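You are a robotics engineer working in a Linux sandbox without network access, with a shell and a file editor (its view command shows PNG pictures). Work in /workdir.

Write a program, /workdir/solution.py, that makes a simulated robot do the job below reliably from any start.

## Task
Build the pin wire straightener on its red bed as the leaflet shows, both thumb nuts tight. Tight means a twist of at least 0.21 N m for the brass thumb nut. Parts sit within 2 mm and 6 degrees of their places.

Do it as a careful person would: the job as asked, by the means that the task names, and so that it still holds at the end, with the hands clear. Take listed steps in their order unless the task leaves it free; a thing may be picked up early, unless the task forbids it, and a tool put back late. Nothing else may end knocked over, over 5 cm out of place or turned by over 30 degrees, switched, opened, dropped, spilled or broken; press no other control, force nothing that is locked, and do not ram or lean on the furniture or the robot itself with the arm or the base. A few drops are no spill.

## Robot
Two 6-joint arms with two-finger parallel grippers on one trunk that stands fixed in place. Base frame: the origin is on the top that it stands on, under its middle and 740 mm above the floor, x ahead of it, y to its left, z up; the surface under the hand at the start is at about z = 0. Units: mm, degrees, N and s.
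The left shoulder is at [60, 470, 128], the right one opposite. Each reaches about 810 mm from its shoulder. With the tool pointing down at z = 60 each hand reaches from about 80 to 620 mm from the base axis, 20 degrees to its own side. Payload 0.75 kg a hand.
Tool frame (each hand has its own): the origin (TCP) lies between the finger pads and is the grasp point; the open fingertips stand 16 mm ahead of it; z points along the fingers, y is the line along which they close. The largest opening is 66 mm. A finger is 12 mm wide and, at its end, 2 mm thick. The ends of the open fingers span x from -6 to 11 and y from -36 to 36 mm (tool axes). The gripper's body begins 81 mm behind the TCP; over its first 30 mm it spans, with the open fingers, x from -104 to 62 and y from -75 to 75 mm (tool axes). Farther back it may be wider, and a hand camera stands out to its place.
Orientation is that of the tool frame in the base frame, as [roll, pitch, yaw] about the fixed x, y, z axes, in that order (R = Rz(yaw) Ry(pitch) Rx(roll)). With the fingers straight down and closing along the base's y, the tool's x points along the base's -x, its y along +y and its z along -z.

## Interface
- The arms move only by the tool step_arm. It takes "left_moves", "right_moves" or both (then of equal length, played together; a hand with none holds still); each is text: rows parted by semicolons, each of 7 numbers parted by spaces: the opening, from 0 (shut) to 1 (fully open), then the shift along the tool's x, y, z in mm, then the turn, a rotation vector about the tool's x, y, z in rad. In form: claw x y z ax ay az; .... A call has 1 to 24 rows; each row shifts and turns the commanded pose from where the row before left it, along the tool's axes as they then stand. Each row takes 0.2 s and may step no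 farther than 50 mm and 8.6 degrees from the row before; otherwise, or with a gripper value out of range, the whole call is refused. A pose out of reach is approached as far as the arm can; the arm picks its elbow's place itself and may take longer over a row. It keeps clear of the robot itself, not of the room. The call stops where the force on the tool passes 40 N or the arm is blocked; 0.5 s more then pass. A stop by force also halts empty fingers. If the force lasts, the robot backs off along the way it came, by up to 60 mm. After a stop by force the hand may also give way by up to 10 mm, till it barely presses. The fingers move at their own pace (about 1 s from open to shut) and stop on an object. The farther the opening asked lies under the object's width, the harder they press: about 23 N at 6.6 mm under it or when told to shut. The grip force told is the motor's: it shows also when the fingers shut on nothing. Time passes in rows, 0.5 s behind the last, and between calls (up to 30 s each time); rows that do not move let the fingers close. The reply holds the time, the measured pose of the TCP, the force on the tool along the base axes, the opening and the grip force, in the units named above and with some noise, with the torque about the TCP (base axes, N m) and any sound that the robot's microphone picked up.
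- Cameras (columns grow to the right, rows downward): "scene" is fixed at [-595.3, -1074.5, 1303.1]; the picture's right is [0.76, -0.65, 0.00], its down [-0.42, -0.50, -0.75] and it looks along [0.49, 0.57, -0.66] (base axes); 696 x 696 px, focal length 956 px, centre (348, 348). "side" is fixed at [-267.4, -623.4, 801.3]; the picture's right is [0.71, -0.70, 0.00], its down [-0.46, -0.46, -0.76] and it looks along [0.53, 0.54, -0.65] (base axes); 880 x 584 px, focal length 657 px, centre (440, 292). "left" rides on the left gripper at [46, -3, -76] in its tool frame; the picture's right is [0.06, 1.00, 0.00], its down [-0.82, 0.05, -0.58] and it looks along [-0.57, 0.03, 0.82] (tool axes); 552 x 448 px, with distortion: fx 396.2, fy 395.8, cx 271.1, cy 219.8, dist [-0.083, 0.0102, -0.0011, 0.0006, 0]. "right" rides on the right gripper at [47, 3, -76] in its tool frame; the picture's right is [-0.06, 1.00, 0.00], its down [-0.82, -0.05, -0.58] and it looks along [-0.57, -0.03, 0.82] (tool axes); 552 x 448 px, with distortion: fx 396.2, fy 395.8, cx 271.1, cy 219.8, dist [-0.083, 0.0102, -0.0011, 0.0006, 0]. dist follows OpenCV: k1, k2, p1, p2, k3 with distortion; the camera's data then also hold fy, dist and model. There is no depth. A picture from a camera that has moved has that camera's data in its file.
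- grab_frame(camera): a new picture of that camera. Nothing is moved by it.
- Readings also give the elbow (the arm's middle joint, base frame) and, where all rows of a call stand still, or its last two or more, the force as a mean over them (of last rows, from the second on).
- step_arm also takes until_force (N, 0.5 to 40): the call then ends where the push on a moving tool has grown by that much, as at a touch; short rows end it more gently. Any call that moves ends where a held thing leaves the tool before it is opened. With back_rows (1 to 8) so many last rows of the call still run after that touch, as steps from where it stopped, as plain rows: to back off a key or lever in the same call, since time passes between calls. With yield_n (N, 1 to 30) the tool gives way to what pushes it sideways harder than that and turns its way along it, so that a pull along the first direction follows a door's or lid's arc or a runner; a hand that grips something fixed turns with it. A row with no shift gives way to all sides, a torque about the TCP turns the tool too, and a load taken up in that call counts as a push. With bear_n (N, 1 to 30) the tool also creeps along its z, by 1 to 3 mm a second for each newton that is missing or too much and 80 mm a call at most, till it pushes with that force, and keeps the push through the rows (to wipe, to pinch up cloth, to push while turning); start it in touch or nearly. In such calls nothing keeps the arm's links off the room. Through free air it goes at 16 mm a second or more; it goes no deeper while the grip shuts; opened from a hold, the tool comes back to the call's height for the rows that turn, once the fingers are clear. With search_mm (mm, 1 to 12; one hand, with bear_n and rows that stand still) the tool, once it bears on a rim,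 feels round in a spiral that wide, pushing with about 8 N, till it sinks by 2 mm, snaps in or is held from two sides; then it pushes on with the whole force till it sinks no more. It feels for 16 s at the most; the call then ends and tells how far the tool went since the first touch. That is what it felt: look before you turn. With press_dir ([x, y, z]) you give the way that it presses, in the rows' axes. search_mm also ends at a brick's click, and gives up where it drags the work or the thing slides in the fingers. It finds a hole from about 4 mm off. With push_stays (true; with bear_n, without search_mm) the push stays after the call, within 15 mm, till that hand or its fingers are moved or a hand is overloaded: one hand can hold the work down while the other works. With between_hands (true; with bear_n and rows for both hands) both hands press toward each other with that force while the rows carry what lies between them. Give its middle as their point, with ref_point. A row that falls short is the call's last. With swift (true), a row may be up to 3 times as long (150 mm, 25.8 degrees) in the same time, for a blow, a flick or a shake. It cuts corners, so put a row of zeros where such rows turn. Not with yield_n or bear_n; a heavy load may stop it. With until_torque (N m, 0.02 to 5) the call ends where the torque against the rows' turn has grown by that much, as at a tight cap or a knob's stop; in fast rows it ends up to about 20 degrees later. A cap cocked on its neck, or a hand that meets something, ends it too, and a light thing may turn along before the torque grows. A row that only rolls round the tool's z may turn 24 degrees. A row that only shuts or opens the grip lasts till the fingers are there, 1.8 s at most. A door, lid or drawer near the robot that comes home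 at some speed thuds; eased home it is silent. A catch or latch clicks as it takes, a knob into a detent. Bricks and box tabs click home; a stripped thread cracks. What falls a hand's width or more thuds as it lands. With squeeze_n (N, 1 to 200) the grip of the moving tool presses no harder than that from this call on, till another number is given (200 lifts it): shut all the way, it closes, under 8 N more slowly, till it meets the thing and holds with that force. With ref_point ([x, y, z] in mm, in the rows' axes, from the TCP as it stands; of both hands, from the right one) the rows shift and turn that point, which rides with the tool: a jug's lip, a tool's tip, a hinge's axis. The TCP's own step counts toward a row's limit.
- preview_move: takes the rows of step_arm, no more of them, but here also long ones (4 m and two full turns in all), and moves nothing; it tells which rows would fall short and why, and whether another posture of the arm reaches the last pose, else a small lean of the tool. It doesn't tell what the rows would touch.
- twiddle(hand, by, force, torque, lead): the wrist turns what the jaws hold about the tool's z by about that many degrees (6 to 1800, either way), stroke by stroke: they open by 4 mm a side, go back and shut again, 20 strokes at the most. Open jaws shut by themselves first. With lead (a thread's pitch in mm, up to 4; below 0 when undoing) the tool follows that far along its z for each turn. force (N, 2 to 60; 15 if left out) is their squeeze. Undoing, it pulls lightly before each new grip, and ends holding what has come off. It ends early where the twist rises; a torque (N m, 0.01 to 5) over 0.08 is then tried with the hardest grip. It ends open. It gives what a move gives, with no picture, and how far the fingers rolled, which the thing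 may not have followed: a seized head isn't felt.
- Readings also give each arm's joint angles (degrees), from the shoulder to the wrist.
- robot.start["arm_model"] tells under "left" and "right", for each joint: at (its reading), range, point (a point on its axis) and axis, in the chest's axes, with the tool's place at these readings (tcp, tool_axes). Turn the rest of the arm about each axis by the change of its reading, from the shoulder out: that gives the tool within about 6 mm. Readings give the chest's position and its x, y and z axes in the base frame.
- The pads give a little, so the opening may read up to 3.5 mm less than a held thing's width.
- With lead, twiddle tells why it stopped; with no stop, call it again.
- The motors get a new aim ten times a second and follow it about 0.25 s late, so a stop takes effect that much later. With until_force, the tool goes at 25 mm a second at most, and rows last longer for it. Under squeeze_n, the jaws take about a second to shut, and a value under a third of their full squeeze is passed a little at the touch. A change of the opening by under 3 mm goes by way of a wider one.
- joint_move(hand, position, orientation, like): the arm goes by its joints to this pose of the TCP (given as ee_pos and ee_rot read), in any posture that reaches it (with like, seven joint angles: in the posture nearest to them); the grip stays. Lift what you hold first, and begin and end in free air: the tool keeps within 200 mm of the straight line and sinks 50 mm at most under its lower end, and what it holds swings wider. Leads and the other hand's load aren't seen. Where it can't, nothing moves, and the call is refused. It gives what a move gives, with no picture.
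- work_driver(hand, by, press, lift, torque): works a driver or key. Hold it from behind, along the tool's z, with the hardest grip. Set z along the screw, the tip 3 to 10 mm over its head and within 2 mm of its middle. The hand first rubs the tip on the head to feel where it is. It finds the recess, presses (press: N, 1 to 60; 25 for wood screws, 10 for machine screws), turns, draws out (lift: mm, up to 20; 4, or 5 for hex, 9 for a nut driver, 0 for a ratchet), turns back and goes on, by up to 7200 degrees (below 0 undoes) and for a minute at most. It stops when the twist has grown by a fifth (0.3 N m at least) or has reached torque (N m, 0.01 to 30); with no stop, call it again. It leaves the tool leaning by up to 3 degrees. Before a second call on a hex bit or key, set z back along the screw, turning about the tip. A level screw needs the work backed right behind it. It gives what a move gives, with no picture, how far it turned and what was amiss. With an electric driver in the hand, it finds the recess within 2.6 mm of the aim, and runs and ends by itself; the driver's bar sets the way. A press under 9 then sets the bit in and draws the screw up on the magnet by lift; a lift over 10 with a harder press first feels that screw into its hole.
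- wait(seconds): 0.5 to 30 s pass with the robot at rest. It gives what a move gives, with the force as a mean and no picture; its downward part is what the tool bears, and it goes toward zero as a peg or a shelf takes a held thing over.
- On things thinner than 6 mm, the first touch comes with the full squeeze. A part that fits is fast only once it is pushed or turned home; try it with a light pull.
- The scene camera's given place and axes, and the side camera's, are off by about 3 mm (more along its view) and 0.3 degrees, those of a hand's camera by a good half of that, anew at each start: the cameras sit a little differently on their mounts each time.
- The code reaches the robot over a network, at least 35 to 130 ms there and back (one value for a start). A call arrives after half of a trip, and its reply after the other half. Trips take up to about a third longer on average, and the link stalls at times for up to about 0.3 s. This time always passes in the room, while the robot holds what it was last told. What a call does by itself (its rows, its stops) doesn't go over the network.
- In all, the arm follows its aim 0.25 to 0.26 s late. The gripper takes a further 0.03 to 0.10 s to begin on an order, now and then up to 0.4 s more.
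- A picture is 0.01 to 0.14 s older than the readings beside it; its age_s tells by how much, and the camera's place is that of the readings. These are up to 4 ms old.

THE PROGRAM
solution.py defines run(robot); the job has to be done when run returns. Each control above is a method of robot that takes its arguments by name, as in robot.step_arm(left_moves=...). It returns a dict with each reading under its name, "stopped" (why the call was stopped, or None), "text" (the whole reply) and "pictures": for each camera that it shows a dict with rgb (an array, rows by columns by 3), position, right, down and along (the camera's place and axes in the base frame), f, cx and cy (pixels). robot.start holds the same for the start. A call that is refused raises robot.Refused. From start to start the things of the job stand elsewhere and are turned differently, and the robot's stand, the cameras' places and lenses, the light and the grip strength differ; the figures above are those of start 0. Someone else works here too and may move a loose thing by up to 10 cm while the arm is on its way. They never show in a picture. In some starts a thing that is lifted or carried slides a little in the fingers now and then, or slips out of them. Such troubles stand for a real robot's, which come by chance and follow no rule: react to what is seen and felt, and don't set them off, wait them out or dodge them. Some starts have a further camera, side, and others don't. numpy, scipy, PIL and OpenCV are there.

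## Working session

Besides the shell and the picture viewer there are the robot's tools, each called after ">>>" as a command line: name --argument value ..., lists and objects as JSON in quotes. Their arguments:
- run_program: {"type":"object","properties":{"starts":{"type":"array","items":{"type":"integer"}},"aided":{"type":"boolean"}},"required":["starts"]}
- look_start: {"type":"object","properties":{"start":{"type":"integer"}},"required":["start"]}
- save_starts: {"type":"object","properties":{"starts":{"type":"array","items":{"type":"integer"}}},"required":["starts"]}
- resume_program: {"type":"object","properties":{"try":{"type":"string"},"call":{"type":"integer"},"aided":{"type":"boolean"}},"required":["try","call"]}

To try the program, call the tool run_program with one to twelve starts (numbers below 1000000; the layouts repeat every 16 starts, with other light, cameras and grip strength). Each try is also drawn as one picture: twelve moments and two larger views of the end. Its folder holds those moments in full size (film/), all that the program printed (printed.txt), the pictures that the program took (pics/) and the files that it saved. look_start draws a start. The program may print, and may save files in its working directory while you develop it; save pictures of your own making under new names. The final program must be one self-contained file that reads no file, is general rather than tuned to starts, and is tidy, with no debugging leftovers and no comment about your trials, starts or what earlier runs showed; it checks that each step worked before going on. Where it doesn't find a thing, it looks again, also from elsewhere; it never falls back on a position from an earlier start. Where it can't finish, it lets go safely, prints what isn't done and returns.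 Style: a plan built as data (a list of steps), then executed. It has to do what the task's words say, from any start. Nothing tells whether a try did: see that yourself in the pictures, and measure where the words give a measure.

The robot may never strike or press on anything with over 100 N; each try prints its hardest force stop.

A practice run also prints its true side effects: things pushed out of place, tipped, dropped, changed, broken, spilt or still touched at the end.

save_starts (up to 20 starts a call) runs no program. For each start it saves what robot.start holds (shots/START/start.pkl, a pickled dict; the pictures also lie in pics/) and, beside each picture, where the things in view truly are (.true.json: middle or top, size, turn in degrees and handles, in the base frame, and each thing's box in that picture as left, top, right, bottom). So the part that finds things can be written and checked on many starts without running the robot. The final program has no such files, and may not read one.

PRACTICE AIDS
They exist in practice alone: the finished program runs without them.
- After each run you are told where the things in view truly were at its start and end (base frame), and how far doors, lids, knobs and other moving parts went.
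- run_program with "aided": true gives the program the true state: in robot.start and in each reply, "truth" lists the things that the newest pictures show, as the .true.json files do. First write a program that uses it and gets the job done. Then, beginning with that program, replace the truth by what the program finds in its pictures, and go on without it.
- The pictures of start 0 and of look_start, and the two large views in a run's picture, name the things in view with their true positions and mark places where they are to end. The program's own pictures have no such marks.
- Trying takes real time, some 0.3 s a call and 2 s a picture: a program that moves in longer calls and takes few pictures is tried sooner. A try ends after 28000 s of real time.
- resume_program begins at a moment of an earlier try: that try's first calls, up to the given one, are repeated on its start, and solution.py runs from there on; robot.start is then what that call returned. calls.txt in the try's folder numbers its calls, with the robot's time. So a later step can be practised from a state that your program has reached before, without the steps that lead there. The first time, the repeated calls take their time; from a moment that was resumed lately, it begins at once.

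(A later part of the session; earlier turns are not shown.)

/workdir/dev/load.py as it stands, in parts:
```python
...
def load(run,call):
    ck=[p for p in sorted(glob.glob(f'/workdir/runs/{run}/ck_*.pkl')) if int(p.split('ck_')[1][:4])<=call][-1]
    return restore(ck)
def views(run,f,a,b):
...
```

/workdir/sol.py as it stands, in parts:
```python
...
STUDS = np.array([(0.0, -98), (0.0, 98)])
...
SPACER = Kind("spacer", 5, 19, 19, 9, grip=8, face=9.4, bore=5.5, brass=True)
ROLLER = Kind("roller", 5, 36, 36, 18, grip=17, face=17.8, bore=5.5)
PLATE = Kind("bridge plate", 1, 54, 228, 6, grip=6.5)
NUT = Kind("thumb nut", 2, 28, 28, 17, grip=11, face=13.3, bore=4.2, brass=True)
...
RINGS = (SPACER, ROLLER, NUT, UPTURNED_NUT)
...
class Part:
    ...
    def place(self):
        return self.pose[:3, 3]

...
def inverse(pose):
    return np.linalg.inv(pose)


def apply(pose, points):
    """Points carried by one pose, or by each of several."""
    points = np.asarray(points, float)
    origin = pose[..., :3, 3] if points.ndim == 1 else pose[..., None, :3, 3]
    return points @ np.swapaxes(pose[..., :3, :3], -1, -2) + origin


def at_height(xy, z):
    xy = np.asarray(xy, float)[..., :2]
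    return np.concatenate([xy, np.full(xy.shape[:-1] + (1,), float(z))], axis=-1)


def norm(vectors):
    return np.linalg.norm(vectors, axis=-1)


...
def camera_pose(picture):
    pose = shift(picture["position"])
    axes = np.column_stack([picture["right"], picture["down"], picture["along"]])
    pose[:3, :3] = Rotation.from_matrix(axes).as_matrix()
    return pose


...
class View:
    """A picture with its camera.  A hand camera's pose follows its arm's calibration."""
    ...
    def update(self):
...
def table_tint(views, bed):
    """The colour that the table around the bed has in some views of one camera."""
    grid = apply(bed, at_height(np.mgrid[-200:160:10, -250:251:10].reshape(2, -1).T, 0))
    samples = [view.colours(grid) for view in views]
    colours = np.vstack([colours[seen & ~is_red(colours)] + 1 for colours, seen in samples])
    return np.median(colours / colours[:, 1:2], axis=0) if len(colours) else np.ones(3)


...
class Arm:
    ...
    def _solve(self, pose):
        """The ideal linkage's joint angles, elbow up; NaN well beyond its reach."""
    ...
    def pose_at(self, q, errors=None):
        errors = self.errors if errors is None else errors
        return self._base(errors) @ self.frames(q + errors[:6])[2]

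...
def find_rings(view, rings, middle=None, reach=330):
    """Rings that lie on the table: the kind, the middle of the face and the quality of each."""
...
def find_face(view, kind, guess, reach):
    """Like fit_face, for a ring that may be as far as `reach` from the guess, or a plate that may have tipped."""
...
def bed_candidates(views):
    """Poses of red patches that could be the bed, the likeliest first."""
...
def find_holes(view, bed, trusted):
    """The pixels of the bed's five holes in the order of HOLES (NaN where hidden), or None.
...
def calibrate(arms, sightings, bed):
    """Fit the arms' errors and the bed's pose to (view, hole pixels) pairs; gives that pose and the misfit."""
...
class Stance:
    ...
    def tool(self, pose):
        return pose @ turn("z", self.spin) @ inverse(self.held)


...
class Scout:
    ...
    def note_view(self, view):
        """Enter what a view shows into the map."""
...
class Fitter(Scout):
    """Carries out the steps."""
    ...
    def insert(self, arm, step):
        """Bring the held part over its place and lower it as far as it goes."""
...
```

```bash
cd /workdir && cat > /tmp/pl.py <<'E'
import sys; sys.path.insert(0,'/workdir/dev')
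from load import *
import re
rows=[]
for d in sorted(glob.glob('/workdir/runs/02[14567]_start*')):
    ps=sorted(glob.glob(d+'/view_*hover_bridge*'))
    if len(ps)<2: continue
    n0,n1=[int(p.split('view_')[1][:4]) for p in ps[:2]]
    f=load(d.split('/')[-1],n0); v=pickle.load(open(ps[1],'rb')); arm=f.arms[v['hand']=='right']; arm.errors=v['errors']
    T=[t for t in pickle.load(open(d+'/trace.pkl','rb')) if n0<=t['n']<=n1 and t['hand']==v['hand']]
    held=v['held']; bed=v['bed']; out=None
    for t in T:
        P=inverse(bed)@arm.pose_at(t['q'])@held; e=apply(P,at_height(STUDS,-6)); 
        if e[0,1]>0: e=e[::-1]
        e[:,:2]-=STUDS
        if e[:,2].mean()<67.5: out=e; break
    # second hover measured
    pic=v['picture']; view=View(pic,arm,v['q'],v['opening']); seen,s=find_face(view,PLATE,view.tool@held,10)
    e2=apply(inverse(bed)@seen,at_height(STUDS,-6))
    if e2[0,1]>0: e2=e2[::-1]
    e2[:,:2]-=STUDS
    if out is not None:
        print(d[-12:],v['hand'][0],len(ps),'at entry x',out[:,0],'y',round(out[:,1].mean(),2),'dz',round(out[1,2]-out[0,2],1),'| seen x',e2[:,0],'y',round(e2[:,1].mean(),2),'z',e2[:,2])
        rows.append([*out[:,0],out[:,1].mean(),*e2[:,0],e2[:,1].mean()])
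rows=np.array(rows); print(rows.mean(0),rows.std(0), 'yaw part', np.std((rows[:,0]-rows[:,1])/2),np.std((rows[:,3]-rows[:,4])/2))
E
python3 /tmp/pl.py | cut -c1-200
```

```text
021_start104 r 2 at entry x [-0.2  -0.64] y 1.99 dz 1.0 | seen x [-0.38 -1.41] y 0.99 z [65.03 64.83]
021_start105 r 2 at entry x [-0.35 -0.26] y -0.61 dz -0.3 | seen x [-0.21  0.11] y 0.7 z [60.32 63.77]
021_start106 r 5 at entry x [0.36 0.6 ] y 0.49 dz -0.1 | seen x [1.65 0.48] y 1.43 z [61.56 60.88]
021_start107 r 2 at entry x [-0.61 -1.58] y -0.84 dz 0.1 | seen x [0.16 0.38] y 0.89 z [62.01 60.86]
021_start108 r 2 at entry x [-0.85 -0.87] y -0.51 dz -0.7 | seen x [-0.86 -0.89] y 0.19 z [61.39 60.25]
021_start110 r 2 at entry x [1.01 0.96] y -0.3 dz -0.4 | seen x [-0.59 -0.6 ] y -0.68 z [61.25 60.83]
021_start111 r 2 at entry x [-0.59  0.07] y 0.22 dz -0.4 | seen x [-0.46 -0.49] y -1.39 z [62.65 60.75]
021_start112 r 2 at entry x [-1.46 -1.2 ] y 1.43 dz 0.5 | seen x [-0.29 -0.27] y -1.02 z [61.98 60.78]
021_start114 l 2 at entry x [0.25 0.27] y 0.16 dz -0.4 | seen x [-0.47 -0.35] y -0.22 z [60.63 61.65]
021_start117 l 2 at entry x [-0.45 -0.32] y 0.28 dz 0.5 | seen x [0.29 0.36] y 0.61 z [60.57 61.92]
021_start118 r 2 at entry x [0.48 0.1 ] y 0.58 dz 0.2 | seen x [-0.33  0.43] y -0.81 z [63.37 58.13]
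021_start125 l 2 at entry x [-0.2 -0.4] y -0.07 dz -0.5 | seen x [ 0.21 -0.2 ] y 0.25 z [60.11 59.51]
/024_start83 r 2 at entry x [-0.88  0.02] y -0.55 dz -0.2 | seen x [-0.01 -0.26] y -0.67 z [62.67 61.25]
/024_start84 r 2 at entry x [0.4  0.07] y 0.44 dz 0.5 | seen x [-0.25  0.38] y -0.54 z [62.21 61.2 ]
/024_start88 r 2 at entry x [0.65 0.22] y -2.11 dz -0.8 | seen x [-1.04  0.41] y 0.39 z [59.11 58.74]
/024_start91 r 2 at entry x [-0.29 -0.65] y -0.21 dz 0.6 | seen x [-0.91  0.21] y 1.76 z [57.43 64.87]
/025_start81 r 2 at entry x [-0.07  0.54] y -0.44 dz 0.4 | seen x [ 1.23 -0.19] y 0.83 z [60.8  61.61]
/025_start82 l 2 at entry x [0.05 0.43] y 0.7 dz 0.9 | seen x [-0.62  2.36] y 0.83 z [62.41 62.1 ]
/025_start83 r 2 at entry x [-1.48 -0.99] y 0.0 dz 0.2 | seen x [-0.03  0.82] y -0.21 z [64.73 57.19]
/025_start84 r 2 at entry x [0.19 0.58] y -1.06 dz -0.4 | seen x [0.37 0.29] y -0.26 z [61.07 60.32]
/025_start86 r 2 at entry x [-0.48  0.88] y -0.48 dz -1.4 | seen x [ 0.77 -0.04] y 0.28 z [58.16 59.11]
/025_start87 r 2 at entry x [ 0.43 -0.15] y -0.01 dz 0.1 | seen x [ 0.08 -0.05] y 0.55 z [60.14 60.5 ]
/025_start88 r 2 at entry x [-0.75 -1.  ] y -0.65 dz -0.3 | seen x [0.3 0.2] y -0.3 z [60.17 61.07]
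/026_start82 l 5 at entry x [-0.61 -0.15] y 0.53 dz 0.7 | seen x [0.93 0.86] y -0.37 z [61.07 62.45]
/026_start83 r 2 at entry x [ 0.13 -0.58] y 0.97 dz 1.3 | seen x [-0.66 -0.9 ] y -1.12 z [61.45 59.44]
/026_start85 l 2 at entry x [-0.31 -0.12] y 0.47 dz 0.5 | seen x [-0.24 -0.04] y 0.53 z [62.17 63.59]
/026_start89 r 2 at entry x [-0.84 -0.94] y 0.53 dz 0.9 | seen x [0.34 0.1 ] y -0.7 z [61.07 61.93]
/026_start91 r 2 at entry x [-1.18 -1.62] y -0.41 dz -1.4 | seen x [-1.33 -1.12] y 0.17 z [57.96 63.24]
/026_start93 l 2 at entry x [-1.06  0.38] y -0.37 dz 0.3 | seen x [ 0.05 -0.18] y -0.18 z [60.4  59.71]
/027_start81 r 7 at entry x [0.45 0.78] y 0.86 dz 0.7 | seen x [-0.83 -0.11] y 0.87 z [59.17 60.18]
/027_start82 l 8 at entry x [-0.59 -0.72] y -0.37 dz 0.1 | seen x [0.38 0.67] y 0.19 z [61.48 62.1 ]
/027_start83 r 3 at entry x [ 0.06 -0.05] y -0.54 dz -1.1 | seen x [-0.83 -0.02] y 0.61 z [54.67 58.08]
/027_start84 r 3 at entry x [0.23 0.72] y -1.08 dz -0.4 | seen x [0.17 1.01] y -0.77 z [59.3  59.52]
/027_start87 r 8 at entry x [ 0.61 -0.67] y -0.1 dz -0.0 | seen x [-0.16  0.24] y 0.14 z [59.71 59.17]
/027_start88 r 3 at entry x [0.23 0.74] y -0.03 dz 0.0 | seen x [-0.68 -0.28] y 0.27 z [61.1  61.42]
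/027_start91 r 2 at entry x [ 0.09 -0.12] y -0.36 dz -0.4 | seen x [-0.02 -0.15] y 1.23 z [61.42 60.7 ]
/027_start93 l 2 at entry x [-0.47 -0.38] y 0.1 dz -0.0 | seen x [0.67 0.55] y -0.88 z [62.03 61.67]
/027_start94 r 2 at entry x [ 0.37 -0.31] y 0.87 dz -0.0 | seen x [-0.72 -0.56] y 0.29 z [61.71 61.13]
/027_start96 r 3 at entry x [ 0.29 -0.08] y -1.15 dz -0.1 | seen x [-0.23 -0.28] y -1.01 z [60.47 58.71]
[-0.19 -0.17 -0.04 -0.12  0.04  0.07] [0.59 0.66 0.75 0.63 0.65 0.75] yaw part 0.2795880642748698 0.36818904915908274
```

```bash
cd /workdir && for d in runs/0{21,24,25,26,27}_start*; do n=$(awk '/STEP/{exit} /\] (spacer|roller|thumb nut) \[/' $d/out.txt | wc -l); echo -n "$(basename $d | sed s/_start/:/)=$n "; done; echo; sed -n 190,262p src/50_survey.py; sed -n 330,369p src/50_survey.py
```

```text
021:104=12 021:105=12 021:106=12 021:107=12 021:108=12 021:110=12 021:111=12 021:112=12 021:114=12 021:117=12 021:118=12 021:125=12 024:81=12 024:82=12 024:83=12 024:84=13 024:87=12 024:88=12 024:91=12 024:93=12 024:94=12 024:96=12 025:81=12 025:82=12 025:83=12 025:84=13 025:85=12 025:86=12 025:87=12 025:88=12 026:82=12 026:83=12 026:85=12 026:89=12 026:90=12 026:91=12 026:93=12 026:95=12 027:81=12 027:82=12 027:83=12 027:84=12 027:87=12 027:88=12 027:91=12 027:93=12 027:94=12 027:96=12 
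            overlapping = [part for part in self.bench.parts if part.kind in RINGS and not part.built
                           and norm(part.place[:2] - place[:2]) < 0.42 * (part.kind.width + kind.width)]
            part = min(overlapping, key=lambda part: norm(part.place - place), default=None)
            if part is None:
                self.bench.parts.append(Part(kind, shift(place), quality))
            elif not part.tumbled and (quality >= part.quality - 0.05 or (close_up and part.kind is kind)):
                part.kind, part.pose, part.quality = kind, shift(place), quality

    def is_new(self, view, kind, place):
        """Whether a view shows a place in the work area where the map has no part of this kind, and no stud."""
        pixel, bench = view.project(place), self.bench
        known = [apply(part.pose, -UP * kind.height * share) for part in bench.parts if part.kind.name == kind.name
                 for share in (0, 0.25, 0.5, 0.75)]
        known += list(apply(bench.bed, at_height(STUDS, STUD_TOP)))
        return (bench.in_work_area(place) and not bench.under_leaflet(place)
                and all(norm(view.on_level(pixel, other[2])[0] - other) > 9 for other in known))

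    def look_closer(self, view, place):
        """Two close views of a place from different sides, as far as the arm gets there."""
        return list(filter(None, [self.look_at(view.arm, place, turned, -8, 180) for turned in (70, -70)]))

    def borne_out(self, view, kind, guesses, fit):
        """The first fit to a view's guesses that further views bear out: those views and the pose, or None."""
        for guess in (guess for guess in guesses if self.is_new(view, kind, guess[:3, 3])):
            pose, support = fit([view], kind, guess)
            LOG("  tumbled?", fit.__name__, pose[:3, 3], pose[:3, 2], support)
            if support > 0.62 and self.is_new(view, kind, pose[:3, 3]):
                views = [view, *self.look_closer(view, pose[:3, 3])]
                pose, support = fit(views, kind, guess)
                LOG("  tumbled!", pose[:3, 3], pose[:3, 2], support, len(views))
                keep_view("tumbled_" + kind.name, views[-1], part=pose)
                if len(views) > 1 and support > 0.59 and self.is_new(view, kind, pose[:3, 3]):
                    return views, pose
        return None

    def note_lying(self, view, kind):
        """Enter an axle that lies on its side, or a ring on its rim."""
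        def fit_in_free_room(views, kind, guess):
            middle, support = fit_lying(views, kind, guess)
            free = self.bench.room_at(middle[:3, 3]) > min(kind.width, kind.barrel) / 2 - 6
            return middle, support * free * (1.0 if middle[2, 3] < kind.width else 0.9)

        guesses = find_bars(view) if kind is AXLE else find_patches(view, kind)
        found = self.borne_out(view, kind, guesses, fit_in_free_room)
        if found:
            self.bench.parts.append(Part(kind, lying_pose(kind, *found)))

    def note_tilted(self, view, ring):
        """Enter a ring that lies tilted or on top of something."""
        found = self.borne_out(view, ring, find_bores(view, ring), fit_tilted)
        if found:
            self.bench.parts.append(Part(ring, found[1]))

    def note_standing(self, view, axle):
        """Enter an axle that stands on its end: back in the rack, on the table or on top of something."""
        spots, rack = find_axle_tops(view, axle.height + RACK_TOP / 2), self.bench.rack
        for slot in apply(rack, at_height(RACK_SLOTS, RACK_FLOOR + axle.height)) if rack is not None else []:
            spots.insert(0, find_axle_top(view, slot, 5))
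        for spot in spots:
            if spot is not None and self.is_new(view, axle, spot):
                closer = self.look_closer(view, spot)
                top = locate_axle_top(view, closer, spot) if len(closer) == 2 else None
                LOG("  standing", spot, top)
                if top is not None and self.is_new(view, axle, top) and self.bench.room_at(top - UP * 18) > 0:
                    self.bench.parts.append(Part(axle, shift(top)))
                    return

    def note_strays(self, view, kind):
        """Look in a view for a part that has been dropped, however it has come to rest."""
        for note in (self.note_lying, self.note_standing) if kind is AXLE else (self.note_tilted, self.note_lying):
            if self.missing([kind]):
                note(view, kind)

        grid = grid[np.min([solid.distance(grid) for solid in self.bench.fixtures()], axis=0) > -10]
        options = []
        for arm in self.arms:
            headings, radii, turns, leans = np.mgrid[-105:46:15, 210:520:75, -135:136:45, -15:16:15].reshape(4, -1)
            places = arm.shoulder + radii[:, None] * turn("z", headings * arm.side)[:, :3, 0]
            poses = tool_pose(at_height(places, 235), headings * arm.side + turns, leans)
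            poses = poses[arm.reaches(poses, 5)]
            arm.opening = FULL_OPENING
            poses = poses[self.gaps(arm, arm.joints_for(poses)) >= TRAVEL_GAP]
            lens = next(view for view in self.views if view.arm is arm)
            options += zip(itertools.repeat(arm), poses, lens.shows(poses @ arm.camera_in_tool(), grid))
        unseen = np.ones(len(grid))
        for view in earlier:
            if view.arm is not None:
                unseen *= 1 - 0.7 * view.shows(view.pose[None], grid)[0]
        if trail:
            unseen *= 0.03 + np.exp(-(norm(grid[:, None, :2] - np.array(trail)[:, :2]).min(axis=1) / 110) ** 2)
        for _ in range(most):
            if not self.missing(kinds):
                return
            gains = [(shown @ unseen) * (1.0 if self.in_the_way(arm) else 0.7) for arm, _, shown in options]
            arm, pose, shown = options.pop(int(np.argmax(gains)))
            view = self.glance(arm, pose)
            if view is None:
                continue
            self.views.append(view)
            self.note_view(view)
            for kind in kinds:
                if trail is not None and kind is not PLATE:
                    self.note_strays(view, kind)
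            unseen *= 1 - 0.7 * shown
            LOG(" search", arm.hand, pose[:3, 3], round(max(gains), 1), [kind.name for kind in self.missing(kinds)])

    def survey(self):
        for view in reversed(self.views):
            self.note_view(view)
        self.search((AXLE, SPACER, ROLLER, PLATE, NUT), 30, earlier=self.views)
        self.bench.leaflet = find_leaflet(self.views)
```

```bash
cd /workdir && cat src/37_calib.py; sed -n 1,135p src/50_survey.py; ls runs/028_start151/pics | head -60 | tr '\n' ' '
```

```text
# ---------------------------------------------------------------------------------------
# Finding the bed, and calibrating the arms on it
# ---------------------------------------------------------------------------------------

def bed_candidates(views):
    """Poses of red patches that could be the bed, the likeliest first."""
    found = []
    for view in views:
        _, labels = cv2.connectedComponents((is_red(view.image) & (view.clear > 0)).astype(np.uint8))
        for label in np.flatnonzero(np.bincount(labels.ravel())[1:] > 300) + 1:
            outline = max(cv2.findContours((labels == label).astype(np.uint8), cv2.RETR_EXTERNAL,
                                           cv2.CHAIN_APPROX_NONE)[0], key=len)
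            points = view.on_level(outline, BED_TOP - 4)[:, :2].astype(np.float32)
            middle, sides, _ = cv2.minAreaRect(points)
            misfit = abs(max(sides) - 290) + 2 * abs(min(sides) - 110)
            if 60 < middle[0] < 600 and abs(middle[1]) < 600:
                found.append((misfit, middle))
    return [flat_pose(*middle, 0) for _, middle in sorted(found)]


def find_holes(view, bed, trusted):
    """The pixels of the bed's five holes in the order of HOLES (NaN where hidden), or None.

    Unless the bed's pose is `trusted`, all five have to be in view.
    """
    top, spots = TopView(view, BED_TOP, bed[:3, 3], 180), []
    for peak in top.peaks(top.roundness(HOLE_RADIUS), 0.5, 15):
        (x, y, radius), support = fit_outline([view], lambda v: circle(v[2], BED_TOP) + [v[0], v[1], 0],
                                              [*peak[:2], HOLE_RADIUS], [3, 3, 1], (3, 2))
        paint, seen = view.colours(circle(8.5)[0] + peak)
        if support > 0.8 and abs(radius - HOLE_RADIUS) < 1.1 and np.mean(is_red(paint) & seen) > 0.8:
            spots.append((x, y, BED_TOP))
    spots = np.reshape(spots, (-1, 3))
    fitted, count = match_pattern(spots, HOLES, 8.0)
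    if count < (3 if trusted else 5):
        return None
    gaps = norm(apply(flat_pose(*fitted) if count == 5 else bed, at_height(HOLES, BED_TOP)) - spots[:, None])
    pixels = np.where(gaps.min(axis=0)[:, None] < 8, view.project(spots[gaps.argmin(axis=0)]), np.nan)
    return pixels if np.isfinite(pixels).sum() >= 6 else None


def calibrate(arms, sightings, bed):
    """Fit the arms' errors and the bed's pose to (view, hole pixels) pairs; gives that pose and the misfit."""
    size = len(ERROR_SPREAD)

    def misses(values):
        holes = apply(flat_pose(*values[:3]), at_height(HOLES, BED_TOP))
        result = []
        for arm, scaled in zip(arms, values[3:].reshape(-1, size)):
            own = [(view, pixels) for view, pixels in sightings if view.arm is arm]
            if own:
                errors = scaled * ERROR_SPREAD
                cameras = arm.pose_at(np.array([view.q for view, _ in own]), errors) @ arm.camera_in_tool(errors)
                seen = own[0][0].pixels(apply(inverse(cameras), holes))
                result.append(np.nan_to_num(seen - [pixels for _, pixels in own]).ravel() / 0.25)
        return np.concatenate(result + [values[3:]])

    values = np.concatenate([bed[:2, 3], [yaw_of(bed)]] + [arm.errors / ERROR_SPREAD for arm in arms])
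    values = least_squares(misses, values, max_nfev=8).x
    fit = least_squares(misses, values, loss="soft_l1", f_scale=2, max_nfev=15)
    for arm, scaled in zip(arms, fit.x[3:].reshape(-1, size)):
        arm.errors = scaled * ERROR_SPREAD
    return flat_pose(*fit.x[:3]), 0.25 * np.median(np.abs(fit.fun[:10 * len(sightings)]))


# ---------------------------------------------------------------------------------------
# Getting about, and looking around
# ---------------------------------------------------------------------------------------

# Views of the bed for calibration: yaw off the arm's heading, lean, and the camera's distance.
BED_VIEWS = [(0, 5, 290), (40, -5, 250), (-25, -5, 270), (60, 10, 210), (30, 25, 260), (0, 20, 210),
             (-35, 25, 270), (-50, 5, 230), (-20, 10, 190), (15, -8, 195), (25, 5, 340)]
BEST_RAY = np.array([-np.sin(np.radians(25)), 0, np.cos(np.radians(25))])
TRAVEL_GAP = 25.0


class Scout:
    """Moves the arms between places without touching anything, and keeps the bench's map."""

    def __init__(self, robot):
        self.robot = robot
        self.arms = [Arm(robot, hand) for hand in ("left", "right")]
        self.bench = Bench([arm.shoulder for arm in self.arms])
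        self.fixed_cameras = [name for name in ("scene", "side") if name in robot.start["pictures"]]
        self.views, self.sightings, self.spots = [], [], {}

    # Getting about

    def gaps(self, arm, q):
        """How far an arm, with what it holds, keeps from everything at each row of joint angles."""
        points = hand_points(arm.opening, arm.held)
        return np.minimum(clearance(arm, q, points, self.bench.solids(), TRAVEL_GAP),
                          apply(arm.pose_at(q), points)[..., 2].min(axis=1))

    def travel(self, arm, pose):
        """Bring an arm to a pose by the first route that keeps clear, with the other arm out of the way."""
        for other in self.arms:
            if other is not arm and self.in_the_way(other):
                self.swing(other, self.parking(other))
        self.swing(arm, pose)

    def side_ways(self, arm, pose):
        """Ways that bring a load to a pose over the bed from the bed's side rather than across the work."""
        bed = self.bench.bed
        start, end = (apply(inverse(bed), tool[:3, 3]) for tool in (arm.pose, pose))
        lane = np.array([85.0, 165.0])
        if np.all(np.abs(start[:2]) < lane * 0.6) or np.any(np.abs(end[:2]) > lane):
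            return []
        ways = []
        for side in (1, -1) if start[0] > 0 else (-1, 1):
            stops = [np.clip(start[1], -lane[1], lane[1])] * int(side * start[0] < lane[0]) + [end[1]]
            poses = shift(apply(bed, [(side * lane[0], y, end[2]) for y in stops]) - pose[:3, 3]) @ pose
            if side * start[0] > -40 and arm.reaches(poses).all():
                ways.append(list(arm.joints_for(poses)))
        return ways

    def swing(self, arm, pose):
        def raised(q, height):
            tool = arm.pose_at(q)
            return arm.joints_for(shift(UP * max(height - tool[2, 3], 0)) @ tool)

        def tucked(q):
            tool = tool_pose(at_height(arm.shoulder + apply(turn("z", q[0]), [290, 0, 0]), 230), q[0] - q[5])
            return arm.joints_for(tool)

        start, goal = arm.q, arm.joints_for(pose)
        if not np.isfinite(goal).all():
            raise Trouble("a pose is out of reach")
        heavy = arm.held is not None and arm.held.kind is PLATE
        ways = self.side_ways(arm, pose) if arm.held and not heavy else []
        routes = ways + [[raised(start, pose[2, 3])] + way for way in ways]
        routes += [[]] + [[raised(start, height), raised(goal, height)] for height in (130, 180)]
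        routes += [[raised(start, 150), tucked(start), tucked(goal), raised(goal, 150)]]
        best, widest = None, -np.inf
        for route in routes:
            corners = [q for q in [start, *route, goal] if np.isfinite(q).all()]
            path = np.vstack([np.linspace(a, b, 2 + int(np.abs(b - a).max() / 2))
                              for a, b in zip(corners, corners[1:])])
            gaps = self.gaps(arm, path)
            # Near its ends a route may keep as close as they are.
            places = arm.pose_at(path)[:, :3, 3]
            needed = np.minimum.reduce([gaps[end] + 0.15 * norm(places - places[end]) for end in (0, -1)])
            spare = (gaps - np.minimum(needed, TRAVEL_GAP)).min()
            if arm.held:
                # A load is carried no higher than it has to be.
                spare -= 0.15 * max(places[:, 2].max() - max(places[0, 2], places[-1, 2], 130), 0)
            if spare > widest:
                best, widest, narrowest = path, spare, gaps[1:].min() - min(gaps[0], 0)
            if spare > -2:
                break
        LOG("  swing", arm.hand, pose[:3, 3], len(route), round(widest, 1), round(narrowest, 1))
        if narrowest < -1:
            raise Trouble("there is no clear way")
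        stopped = arm.follow(best, 22 if heavy else 40)["stopped"]
        if stopped:
            raise Trouble(f"the arm was {stopped}")

    @staticmethod
    def parking(arm):
        return tool_pose(at_height(arm.shoulder + [240, -30 * arm.side, 0], 260), 0)

    def in_the_way(self, arm):
        return norm(arm.pose[:3, 3] - self.parking(arm)[:3, 3]) > 40

    def park(self):
        for arm in sorted(self.arms, key=lambda arm: -arm.pose[2, 3]):
            if self.in_the_way(arm):
                self.swing(arm, self.parking(arm))

    # Looking around

    def glance(self, arm, pose):
        """The view from a pose, or None if the arm doesn't get there."""
        arm.opening = FULL_OPENING
        try:
            self.travel(arm, pose)
        except Trouble:
            LOG("NO GLANCE", sys.exc_info()[1])
            return None
        return arm.look()

    def look_at(self, arm, target, turned, lean, distance):
        """A view of a target from a clear pose near the wished one (`turned` is off the arm's heading), or None."""
        options = itertools.product((0, -15, 15, -30, 30), (0, 6, 12, 20, 28), (0, 25, 50, 90, 140))
        options = np.array(sorted(options, key=lambda option: np.abs(option) @ [1, 1.5, 0.5]))
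        poses = tool_pose(target, arm.heading_to(target) + turned + options[:, 0], lean + options[:, 1],
                          arm.mount[:3, 3] + BEST_RAY * (distance + options[:, 2:]))
        arm.opening = FULL_OPENING
        for pose in poses[arm.reaches(poses, 6)]:
            if self.gaps(arm, arm.joints_for(pose)[None])[0] >= TRAVEL_GAP:
                return self.glance(arm, pose)
        return None

    def note_overview(self):
        """Rough places of the leaflet and the bed from the fixed cameras."""
        self.views = [View(self.robot.grab_frame(camera=name)["pictures"][name]) for name in self.fixed_cameras]
        self.bench.leaflet = find_leaflet(self.views)
        self.bench.bed = next(iter(bed_candidates(self.views)), None)

    def red_patches(self):
000_left.json 000_left.png 000_right.json 000_right.png 000_scene.json 000_scene.png 000_side.json 000_side.png 001_scene.json 001_scene.png 002_side.json 002_side.png 006_scene.json 006_scene.png 007_side.json 007_side.png 010_right.json 010_right.png 014_right.json 014_right.png 018_right.json 018_right.png 022_right.json 022_right.png 025_right.json 025_right.png 029_right.json 029_right.png 032_right.json 032_right.png 036_right.json 036_right.png 039_right.json 039_right.png 043_right.json 043_right.png 046_right.json 046_right.png 051_left.json 051_left.png 055_left.json 055_left.png 059_left.json 059_left.png 063_left.json 063_left.png 066_left.json 066_left.png 070_left.json 070_left.png 073_left.json 073_left.png 077_left.json 077_left.png 080_left.json 080_left.png 084_left.json 084_left.png 087_left.json 087_left.png 
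```

>>> save_starts --starts '[135,151]'

```text
shots/135: start.pkl, pics/000_scene.true.json, pics/000_right.true.json, pics/000_left.true.json, pics/000_side.true.json
shots/151: start.pkl, pics/000_scene.true.json, pics/000_right.true.json, pics/000_left.true.json, pics/000_side.true.json
```

```bash
cd /workdir && sed -n 135,192p src/50_survey.py; sed -n 1,75p src/15_view.py; ls runs/028_start151/pics | sed -n 60,76p | tr '\n' ' '
```

```text
    def red_patches(self):
        """Where the bed may be, as the fixed cameras show and then as the hands' cameras do."""
        yield from bed_candidates(self.views)[:2]
        for heading, arm in itertools.product((-60, -20), self.arms):
            place = arm.shoulder + apply(turn("z", heading * arm.side), [260, 0, 200])
            view = self.glance(arm, tool_pose(place, heading * arm.side, 20))
            yield from bed_candidates([view])[:1] if view else []

    def find_bed(self):
        """Move the arms out of the fixed cameras' view, and try the red patches until one has the bed's holes."""
        self.note_overview()
        self.park()
        self.note_overview()
        for self.bench.bed in self.red_patches():
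            self.sightings = []
            nearer_first = sorted(self.arms, key=lambda arm: norm(arm.shoulder - self.bench.bed[:3, 3]))
            if all(map(self.calibrate_arm, nearer_first)):
                for view in self.views:
                    view.update()
                self.bench.leaflet = find_leaflet(self.views)
                return
        raise Trouble("the red bed is not to be seen")

    def calibrate_arm(self, arm):
        """Look at the bare bed's holes from many sides; gives whether they showed often enough."""
        count = 0
        for turned, lean, distance in BED_VIEWS:
            view = self.look_at(arm, at_height(self.bench.bed[:3, 3], BED_TOP), turned * arm.side, lean, distance)
            if view is None:
                continue
            arm.learn_bias(view)
            self.views.append(view)
            pixels = find_holes(view, self.bench.bed, trusted=count >= 3)
            LOG(" bedview", arm.hand, turned, lean, distance, None if pixels is None else np.isfinite(pixels).sum() // 2)
            if pixels is not None:
                self.sightings.append((view, pixels))
                count += 1
                if count <= 4:
                    self.bench.bed, _ = calibrate(self.arms, self.sightings, self.bench.bed)
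        if count < 4:
            return False
        self.bench.bed, misfit = calibrate(self.arms, self.sightings, self.bench.bed)
        arm.tint = table_tint([view for view in self.views if view.arm is arm], self.bench.bed)
        LOG("calib", arm.hand, count, misfit, self.bench.bed[:2, 3], yaw_of(self.bench.bed), arm.errors)
        return misfit < 1

    def note_rings(self, view, middle=None, reach=330):
        """Enter the loose rings that a view shows into the map."""
        # An upturned nut looks much like a spacer, and no nut is handled before the spacers are built.
        small = UPTURNED_NUT if len(self.bench.built(SPACER)) == SPACER.count else SPACER
        close_up = view.arm is not None and middle is not None
        for kind, place, quality in find_rings(view, (ROLLER, NUT, small), middle, reach):
            if not self.bench.in_work_area(place, -50) or self.bench.on_fixture(place):
                continue
            quality *= min(1.0, (300 / norm(place - view.pose[:3, 3])) ** 0.5)
            overlapping = [part for part in self.bench.parts if part.kind in RINGS and not part.built
                           and norm(part.place[:2] - place[:2]) < 0.42 * (part.kind.width + kind.width)]
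            part = min(overlapping, key=lambda part: norm(part.place - place), default=None)
# ---------------------------------------------------------------------------------------
# Pictures
# ---------------------------------------------------------------------------------------

FINGER_TIP = 16.5


def camera_pose(picture):
    pose = shift(picture["position"])
    axes = np.column_stack([picture["right"], picture["down"], picture["along"]])
    pose[:3, :3] = Rotation.from_matrix(axes).as_matrix()
    return pose


def finger_points(opening, back, end=(-2.5, 9.5)):
    """Points on both fingers' outlines, at these distances behind their tips (tool frame)."""
    back = np.asarray(back, float)
    flare = np.minimum(back, 62)
    low, high = np.minimum(end[0], -2.5 - 0.18 * flare), np.maximum(end[1], 9.5 + 0.3 * flare)
    thick = 2.5 + 0.33 * flare
    points = [np.column_stack([low + across * (high - low), opening / 2 + deep * thick, FINGER_TIP - back])
              for across in np.linspace(0, 1, 4) for deep in (0, 1)]
    return np.array([np.vstack(points) * [1, sign, 1] for sign in (1, -1)])


class View:
    """A picture with its camera.  A hand camera's pose follows its arm's calibration."""

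    def __init__(self, picture, arm=None, q=None, opening=None):
        self.picture, self.arm, self.q, self.opening = picture, arm, q, opening
        self.image = cv2.GaussianBlur(picture["rgb"], (0, 0), 0.6)
        self.focal = np.array([picture["f"], picture.get("fy", picture["f"])])
        self.centre = np.array([picture["cx"], picture["cy"]])
        self.distortion = np.array(picture.get("dist", np.zeros(5)), float)
        self.clear = np.full(self.image.shape[:2], 255, np.uint8)
        self.tint = np.ones(3)  # the table's colour in this camera
        self.update()

    def update(self):
        if self.arm is None:
            self.pose = camera_pose(self.picture)
            return
        self.tool, self.tint = self.arm.pose_at(self.q), self.arm.tint
        self.pose = self.tool @ self.arm.camera_in_tool()
        self.clear[:] = 255
        for finger in finger_points(self.opening, [0, 25, 50, 62]):
            local = apply(inverse(self.arm.camera_in_tool()), finger)
            outline = cv2.convexHull(self.pixels(local).astype(np.int32))
            cv2.fillConvexPoly(self.clear, outline, 0)
            cv2.polylines(self.clear, [outline], True, 0, 7)

    def pixels(self, local):
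        """Pixels of points in the camera's frame."""
        xy = local[..., :2] / np.maximum(local[..., 2:], 1.0)
        x, y = np.moveaxis(xy, -1, 0)
        k1, k2, p1, p2, _ = self.distortion
        r2 = np.minimum(x * x + y * y, 2.0)
        skew = np.stack([2 * p1 * x * y + p2 * (r2 + 2 * x * x), p1 * (r2 + 2 * y * y) + 2 * p2 * x * y], axis=-1)
        return (xy * (1 + k1 * r2 + k2 * r2 * r2)[..., None] + np.clip(skew, -0.01, 0.01)) * self.focal + self.centre

    def project(self, points):
        return self.pixels((points - self.pose[:3, 3]) @ self.pose[:3, :3])

    def on_level(self, pixels, z):
        """Where the rays of pixels meet the height z."""
        flat = (np.reshape(pixels, (-1, 1, 2)) - self.centre) / self.focal
        flat = cv2.undistortPoints(flat, np.eye(3), self.distortion).reshape(-1, 2)
        rays = at_height(flat, 1) @ self.pose[:3, :3].T
        return self.pose[:3, 3] + rays * ((z - self.pose[2, 3]) / np.minimum(rays[:, 2:], -1e-3))

    def across_ray(self, place, miss):
        """The part of a small shift of a place that shows in the picture."""
        ray = place - self.pose[:3, 3]
        return miss - ray * (miss @ ray) / (ray @ ray)

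087_left.png 091_left.json 091_left.png 096_right.json 096_right.png 1007_left.json 1007_left.png 1011_left.json 1011_left.png 101_left.json 101_left.png 1025_left.json 1025_left.png 1038_left.json 1038_left.png 1047_left.json 1047_left.png 
```

```bash
cd /workdir && cat > dev/resurvey.py <<'E'
"""resurvey(run,start): redo calibration and the ring map offline from a clean run's pictures"""
import sys; sys.path.insert(0,'/workdir/dev')
from load import *
import types
def pic(p):
    j=json.load(open(p)); j['rgb']=cv2.imread(p[:-4]+'png')[...,::-1].copy(); return j
def redo(run,s,upto=100):
    d=f'/workdir/runs/{run}_start{s}'; st=pickle.load(open(f'/workdir/shots/{s}/start.pkl','rb'))
    f=Fitter(types.SimpleNamespace(start=st))
    ps=sorted((p for p in glob.glob(d+'/pics/*.json') if 'true' not in p),key=lambda p:int(p.split('/')[-1].split('_')[0]))
    num=lambda p:int(p.split('/')[-1].split('_')[0])
    fixed=[p for p in ps if ('scene' in p or 'side' in p) and num(p)>2]
    f.views=[View(pic(p)) for p in fixed]; names=[p.split('/')[-1] for p in fixed]
    f.bench.bed=bed_candidates(f.views)[0]; cnt={'left':0,'right':0}
    for p in ps:
        h=p[:-5].split('_')[-1]
        if h in cnt and 0<num(p)<=upto:
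            arm=f.arms[h=='right']; j=pic(p); v=View(j,arm,arm._solve(camera_pose(j)@inverse(arm.mount)),66.); f.views.append(v); names.append(p.split('/')[-1])
            px=find_holes(v,f.bench.bed,cnt[h]>=3)
            if px is not None:
                f.sightings.append((v,px)); cnt[h]+=1
                if cnt[h]<=4: f.bench.bed,_=calibrate(f.arms,f.sightings,f.bench.bed)
    f.bench.bed,m=calibrate(f.arms,f.sightings,f.bench.bed)
    for a in f.arms: a.tint=table_tint([v for v in f.views if v.arm is a],f.bench.bed)
    for v in f.views: v.update()
    return f,names
if __name__=='__main__':
    for run,s in(('028',151),('023',135)):
        f,names=redo(run,s); print(s,f.bench.bed[:2,3])
        for t in json.load(open(f'/workdir/shots/{s}/pics/000_scene.true.json'))['things'] if 0 else []: print(t)
        for v,n in reversed(list(zip(f.views,names))):
            old=list(f.bench.parts); f.note_view(v)
            new=[p for p in f.bench.parts if p not in old and p.kind in RINGS]
            if new: print(' ',n,[(p.kind.name[:3],tuple(p.place[:2].round().astype(int).tolist()),round(float(p.quality),2)) for p in new])
        print(sorted((p.kind.name[:3],tuple(p.place[:2].round().astype(int).tolist()),round(float(p.quality),2)) for p in f.bench.parts if p.kind in RINGS))
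E
python3 dev/resurvey.py; python3 -c "
import json
for s in (151,135):
    t=json.load(open(f'/workdir/shots/{s}/pics/000_scene.true.json')); t=t if isinstance(t,list) else list(t.values())[-1]
    print([(x['name'][-12:],x.get('centre',x.get('top'))[:2]) for x in t if any(k in x['name'] for k in('spacer','roller','thumb'))])"
```

```text
151 [292.76 -40.98]
[('roller axle', [330.0, 324.0]), ('brass spacer', [398.0, 63.0]), ('ooved roller', [412.0, -36.0]), ('roller axle', [330.0, 282.0]), ('brass spacer', [107.0, 208.0]), ('ooved roller', [33.0, -98.0]), ('roller axle', [330.0, 240.0]), ('brass spacer', [171.0, -104.0]), ('ooved roller', [235.0, -273.0]), ('roller axle', [330.0, 198.0]), ('brass spacer', [272.0, 385.0]), ('ooved roller', [389.0, -108.0]), ('roller axle', [330.0, 156.0]), ('brass spacer', [187.0, -156.0]), ('ooved roller', [193.0, -402.0])]
[('roller axle', [330.0, 324.0]), ('brass spacer', [398.0, 63.0]), ('ooved roller', [412.0, -36.0]), ('roller axle', [330.0, 282.0]), ('brass spacer', [107.0, 208.0]), ('ooved roller', [33.0, -98.0]), ('roller axle', [330.0, 240.0]), ('brass spacer', [171.0, -104.0]), ('ooved roller', [235.0, -273.0]), ('roller axle', [330.0, 198.0]), ('brass spacer', [272.0, 385.0]), ('ooved roller', [389.0, -108.0]), ('roller axle', [330.0, 156.0]), ('brass spacer', [187.0, -156.0]), ('ooved roller', [193.0, -402.0])]Traceback (most recent call last):
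    m, n = a.shape[-2:]
    ^^^^
ValueError: not enough values to unpack (expected 2, got 0)

During handling of the above exception, another exception occurred:

Traceback (most recent call last):
  File "/workdir/dev/resurvey.py", line 32, in <module>
    old=list(f.bench.parts); f.note_view(v)
                             ~~~~~~~~~~~^^^
  File "/workdir/sol.py", line 1584, in note_view
    self.note_rings(view)
    ~~~~~~~~~~~~~~~^^^^^^
  File "/workdir/sol.py", line 1457, in note_rings
    if not self.bench.in_work_area(place, -50) or self.bench.on_fixture(place):
                                                  ~~~~~~~~~~~~~~~~~~~~~^^^^^^^
  File "/workdir/sol.py", line 1072, in on_fixture
    return self.under_leaflet(place) or any(np.all(np.abs(apply(inverse(frame), place)[:2]) < half)
           ~~~~~~~~~~~~~~~~~~^^^^^^^
  File "/workdir/sol.py", line 1066, in under_leaflet
    x, y, _ = apply(inverse(self.leaflet), place)
                    ~~~~~~~^^^^^^^^^^^^^^
  File "/workdir/sol.py", line 145, in inverse
    return np.linalg.inv(pose)
           ~~~~~~~~~~~~~^^^^^^
numpy.linalg.LinAlgError: 0-dimensional array given. Array must be at least two-dimensional
```

```bash
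cd /workdir && sed -i 's/    for v in f.views: v.update()/    for v in f.views: v.update()\n    f.bench.leaflet=find_leaflet(f.views)/' dev/resurvey.py && python3 dev/resurvey.py
```

```text
151 [292.76 -40.98]
  091_left.json [('rol', (248, -273), 0.96)]
  087_left.json [('rol', (425, -37), 0.78), ('rol', (401, -108), 0.78), ('spa', (184, -105), 0.92)]
  080_left.json [('thu', (179, -244), 0.89)]
  063_left.json [('spa', (410, 62), 0.98)]
  059_left.json [('spa', (200, -157), 0.92)]
  039_right.json [('thu', (220, 167), 0.71)]
  036_right.json [('spa', (119, 205), 0.64)]
  007_side.json [('rol', (29, -99), 0.44), ('spa', (166, -106), 0.48), ('spa', (182, -158), 0.49), ('spa', (392, 60), 0.42), ('spa', (102, 204), 0.37)]
  006_scene.json [('rol', (192, -403), 0.45), ('spa', (270, 382), 0.42)]
[('rol', (32, -99), 0.5), ('rol', (192, -403), 0.45), ('rol', (248, -273), 0.96), ('rol', (401, -109), 0.99), ('rol', (425, -37), 0.92), ('spa', (105, 206), 0.51), ('spa', (119, 205), 0.64), ('spa', (170, -106), 0.45), ('spa', (182, -158), 0.49), ('spa', (184, -106), 1.0), ('spa', (200, -157), 1.0), ('spa', (270, 382), 0.42), ('spa', (396, 62), 0.5), ('spa', (410, 62), 0.97), ('thu', (179, -244), 0.85), ('thu', (219, 166), 0.65)]
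135 [293.14 -40.82]
  096_right.json [('rol', (402, -109), 0.74), ('rol', (426, -37), 0.7)]
  091_left.json [('rol', (250, -274), 0.96)]
  087_left.json [('spa', (184, -105), 0.92)]
  077_left.json [('thu', (179, -245), 0.83)]
  066_left.json [('spa', (200, -156), 0.97)]
  051_left.json [('spa', (411, 62), 0.99)]
  039_right.json [('thu', (221, 167), 0.78)]
  036_right.json [('spa', (120, 207), 0.65)]Traceback (most recent call last):
  File "/workdir/sol.py", line 501, in send
    reply = self.robot.step_arm(**self._rows(chunk), **options)
            ^^^^^^^^^^^^^^^^^^^
AttributeError: 'types.SimpleNamespace' object has no attribute 'step_arm'

During handling of the above exception, another exception occurred:

Traceback (most recent call last):
  File "/workdir/dev/resurvey.py", line 33, in <module>
    old=list(f.bench.parts); f.note_view(v)
                             ~~~~~~~~~~~^^^
  File "/workdir/sol.py", line 1586, in note_view
    self.note_rack(view)
    ~~~~~~~~~~~~~~^^^^^^
  File "/workdir/sol.py", line 1556, in note_rack
    bench.rack = self.note_pattern(view, find_axle_tops, top, RACK_SLOTS, 5)
                 ~~~~~~~~~~~~~~~~~^^^^^^^^^^^^^^^^^^^^^^^^^^^^^^^^^^^^^^^^^^
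  File "/workdir/sol.py", line 1548, in note_pattern
    whole = self.look_at(view.arm, at_height(pose, z), turned, 0, 290)
  File "/workdir/sol.py", line 1396, in look_at
    return self.glance(arm, pose)
           ~~~~~~~~~~~^^^^^^^^^^^
  File "/workdir/sol.py", line 1381, in glance
    self.travel(arm, pose)
    ~~~~~~~~~~~^^^^^^^^^^^
  File "/workdir/sol.py", line 1304, in travel
    self.swing(other, self.parking(other))
    ~~~~~~~~~~^^^^^^^^^^^^^^^^^^^^^^^^^^^^
  File "/workdir/sol.py", line 1359, in swing
    stopped = arm.follow(best, 22 if heavy else 40)["stopped"]
              ~~~~~~~~~~^^^^^^^^^^^^^^^^^^^^^^^^^^^
  File "/workdir/sol.py", line 532, in follow
    return self.send(goals - self.lag * (1 - blend) + lead * blend, **options)
           ~~~~~~~~~^^^^^^^^^^^^^^^^^^^^^^^^^^^^^^^^^^^^^^^^^^^^^^^^^^^^^^^^^^
  File "/workdir/sol.py", line 502, in send
    except self.robot.Refused as refusal:
           ^^^^^^^^^^^^^^^^^^
AttributeError: 'types.SimpleNamespace' object has no attribute 'Refused'
```

```bash
cd /workdir && cat > /tmp/fx.py <<'E'
import sys; sys.path.insert(0,'/workdir/dev')
from resurvey import *
for d in sorted(glob.glob('/workdir/runs/021_start*'))+sorted(glob.glob('/workdir/runs/027_start*')):
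    f=load(d.split('/')[-1],int(sorted(glob.glob(d+'/ck_*survey*'))[0].split('ck_')[1][:4]))
    good=[p for p in f.bench.parts if p.kind in RINGS and p.quality>0.6]
    num=lambda p:int(p.split('/')[-1].split('_')[0])
    for p in sorted(glob.glob(d+'/pics/*_s*.json')):
        if 'true' in p or num(p)<3 or num(p)>20: continue
        v=View(pic(p)); v.tint=table_tint([v],f.bench.bed); off=(f.bench.bed-bed_candidates([v])[0])[:2,3]
        e=[min(((q.place-pl)[:2] for q in good),key=norm) for k,pl,_ in find_rings(v,(ROLLER,NUT,SPACER),f.bench.bed[:3,3],520)]
        e=np.array([x for x in e if norm(x)<28])
        if len(e): print(d[-8:],p[-10:-5],'bed',off.round(1),'rings',e.mean(0).round(1),len(e),'left',(e.mean(0)-off).round(1), 'max before/after',norm(e).max().round(1),norm(e-off).max().round(1))
E
python3 /tmp/fx.py; grep -n "def find_leaflet" -A32 src/*.py | cut -d- -f3-
```

```text
start104 scene bed [  5.3 -10.4] rings [1.  0.7] 7 left [-4.3 11.1] max before/after 3.8 12.6
start104 _side bed [15.  -0.5] rings [9.4 4.2] 12 left [-5.6  4.7] max before/after 12.5 10.3
start105 scene bed [ 2.9 10.1] rings [ 3.4 11.3] 9 left [0.5 1.2] max before/after 13.4 2.9
start105 _side bed [ 8.2 10.2] rings [2.8 3.7] 9 left [-5.5 -6.5] max before/after 6.6 11.1
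start106 scene bed [ 2.7 -2.4] rings [ 3. -3.] 5 left [ 0.3 -0.7] max before/after 5.5 2.1
start106 _side bed [10.5 -6.1] rings [ 6.  -5.4] 9 left [-4.5  0.6] max before/after 10.5 7.0
start107 scene bed [  5.1 -30.3] rings [-2.4 -2.4] 9 left [-7.4 27.9] max before/after 6.1 32.7
start107 _side bed [-2.1  8.9] rings [2.5 5.8] 8 left [ 4.5 -3.1] max before/after 9.4 9.2
start108 scene bed [3.5 2.9] rings [6.1 1.9] 7 left [ 2.6 -1. ] max before/after 9.6 7.7
start108 _side bed [  9.3 -10.8] rings [ 4.6 -0.8] 6 left [-4.7 10.1] max before/after 7.0 11.8
start110 scene bed [ 2.  -0.2] rings [-2.9 -6.4] 6 left [-5.  -6.1] max before/after 8.8 9.5
start110 _side bed [-4.1  2.6] rings [-1.6 -4.6] 4 left [ 2.5 -7.3] max before/after 5.6 8.7
start111 scene bed [5.4 1.1] rings [-0.5 -4.5] 7 left [-5.9 -5.6] max before/after 6.6 10.8
start111 _side bed [-0.1  2. ] rings [ 2.3 -4.4] 9 left [ 2.5 -6.4] max before/after 6.9 9.0
start112 scene bed [ 7.4 11.3] rings [3.7 4.6] 7 left [-3.7 -6.8] max before/after 7.2 9.0
start112 _side bed [4.6 2.5] rings [0.3 4.8] 12 left [-4.3  2.3] max before/after 7.2 8.2
start114 scene bed [ 4.  -4.2] rings [-1.3  4.1] 4 left [-5.3  8.3] max before/after 4.7 10.0
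start114 _side bed [1.5 1.6] rings [-3.4 -5. ] 8 left [-4.9 -6.6] max before/after 7.7 9.9
start117 scene bed [-2.8  5.2] rings [-9.4  2.1] 8 left [-6.6 -3. ] max before/after 10.4 8.8
start117 _side bed [-0.9  7.1] rings [-6.6 -0. ] 5 left [-5.7 -7.1] max before/after 7.2 10.0
start118 scene bed [-1.1 13.5] rings [2.4 9.8] 5 left [ 3.5 -3.8] max before/after 13.3 6.9
start118 _side bed [  7.2 -10.1] rings [ 1.9 -3.8] 9 left [-5.3  6.2] max before/after 5.3 9.4
start125 scene bed [0.1 7.7] rings [0.6 4.8] 10 left [ 0.6 -2.9] max before/after 6.5 5.4
start125 _side bed [2.2 6.1] rings [-4.2  4.2] 6 left [-6.5 -2. ] max before/after 7.2 7.9
_start81 scene bed [24.5 34.2] rings [15.9 15.8] 4 left [ -8.6 -18.4] max before/after 24.4 22.9
_start81 _side bed [ 5.  -5.3] rings [3.1 1.1] 4 left [-2.   6.4] max before/after 5.0 7.4
_start82 scene bed [ 1.9 10.6] rings [-3.9  4. ] 10 left [-5.7 -6.6] max before/after 9.7 12.5
_start82 _side bed [-5.6  4.7] rings [-4.9  1.3] 10 left [ 0.7 -3.4] max before/after 6.1 4.2
_start83 scene bed [6.1 1.4] rings [ 0.7 -1.4] 7 left [-5.4 -2.8] max before/after 3.2 9.1
_start83 _side bed [ 1.9 -1.1] rings [ 4.3 -5.2] 5 left [ 2.4 -4.1] max before/after 8.1 6.2
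_start84 scene bed [12.8 -0.5] rings [ 6.6 -5.5] 7 left [-6.2 -5.1] max before/after 9.1 9.9
_start84 _side bed [ 8.5 -6.4] rings [  2.6 -10.3] 4 left [-5.9 -3.9] max before/after 11.2 7.6
_start87 scene bed [8.1 5.8] rings [12.3  1.3] 4 left [ 4.2 -4.5] max before/after 13.4 7.0
_start87 _side bed [11.3  1.3] rings [7.7 3. ] 8 left [-3.7  1.6] max before/after 8.8 5.0
_start88 scene bed [-7.9 16.3] rings [-3.2 -1. ] 6 left [  4.7 -17.3] max before/after 7.4 20.7
_start88 _side bed [8.  2.6] rings [5.6 1.5] 11 left [-2.4 -1.1] max before/after 7.8 4.7
_start91 scene bed [-1.7 -4.8] rings [-9.   1.1] 8 left [-7.3  5.9] max before/after 10.6 10.9
_start91 _side bed [7.6 8.5] rings [7.4 3.4] 8 left [-0.2 -5.1] max before/after 10.3 8.3
_start93 scene bed [0.9 5.3] rings [-3.6 -1.7] 11 left [-4.5 -7. ] max before/after 7.8 12.1
_start93 _side bed [5.2 5.3] rings [ 1.6 -1.6] 9 left [-3.5 -6.9] max before/after 4.6 10.2
_start94 scene bed [-3.8 10. ] rings [-1.4  5.5] 7 left [ 2.4 -4.5] max before/after 10.1 8.3
_start94 _side bed [ 1.3 -3.4] rings [-2.8 -2.5] 9 left [-4.1  0.9] max before/after 6.4 6.3
_start96 scene bed [6.1 7.5] rings [0.5 1.2] 7 left [-5.6 -6.3] max before/after 4.7 11.0
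_start96 _side bed [-6.2  8.3] rings [-1.7  1.5] 5 left [ 4.5 -6.8] max before/after 3.7 9.1
src/35_find.py:324:def find_leaflet(views):
    """The pose of the middle of the leaflet's foot edge: the large pale sheet that leans back."""
    slope = np.hypot(LEAFLET_SETBACK, LEAFLET_HEIGHT)
    shades = [np.log(cv2.morphologyEx(view.image.min(axis=2), cv2.MORPH_CLOSE, np.ones((7, 7))) + np.float32(20))
              for view in views]

    def border(margin):
        across, up = LEAFLET_WIDTH / 2 + margin, np.array([-margin, slope + margin]) / slope
        corners = [(share * LEAFLET_SETBACK, side * across, share * LEAFLET_HEIGHT)
                   for share, side in zip(up[[0, 0, 1, 1]], (-1, 1, 1, -1))]
        return segments(np.array(corners), np.roll(corners, -1, 0), 7)[0]

    best = np.array([450.0, 0, 0])
    for step, counts in ((20, (11, 22, 5)), (7, (4, 4, 4)), (2, (4, 4, 4))):
        axes = [value + step * scale * np.arange(-n, n + 1) for value, scale, n in zip(best, (1, 1, 0.3), counts)]
        poses = np.stack(np.meshgrid(*axes), axis=-1).reshape(-1, 3)
        frames, contrast = shift(at_height(poses, 0)) @ turn("z", poses[:, 2]), 0
        for view, shade in zip(views, shades):
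            if view.arm is None or step < 20:
                inside, outside = (view.project(apply(frames, border(m))) for m in (-step - 1, step + 1))
                (pale, seen), (dark, also_seen) = view.sample(inside, shade), view.sample(outside, shade)
                contrast = contrast + (np.clip(pale - dark, 0, 1) * seen * also_seen).sum(axis=1)
        best = poses[contrast.argmax()]
    return flat_pose(*best)
```

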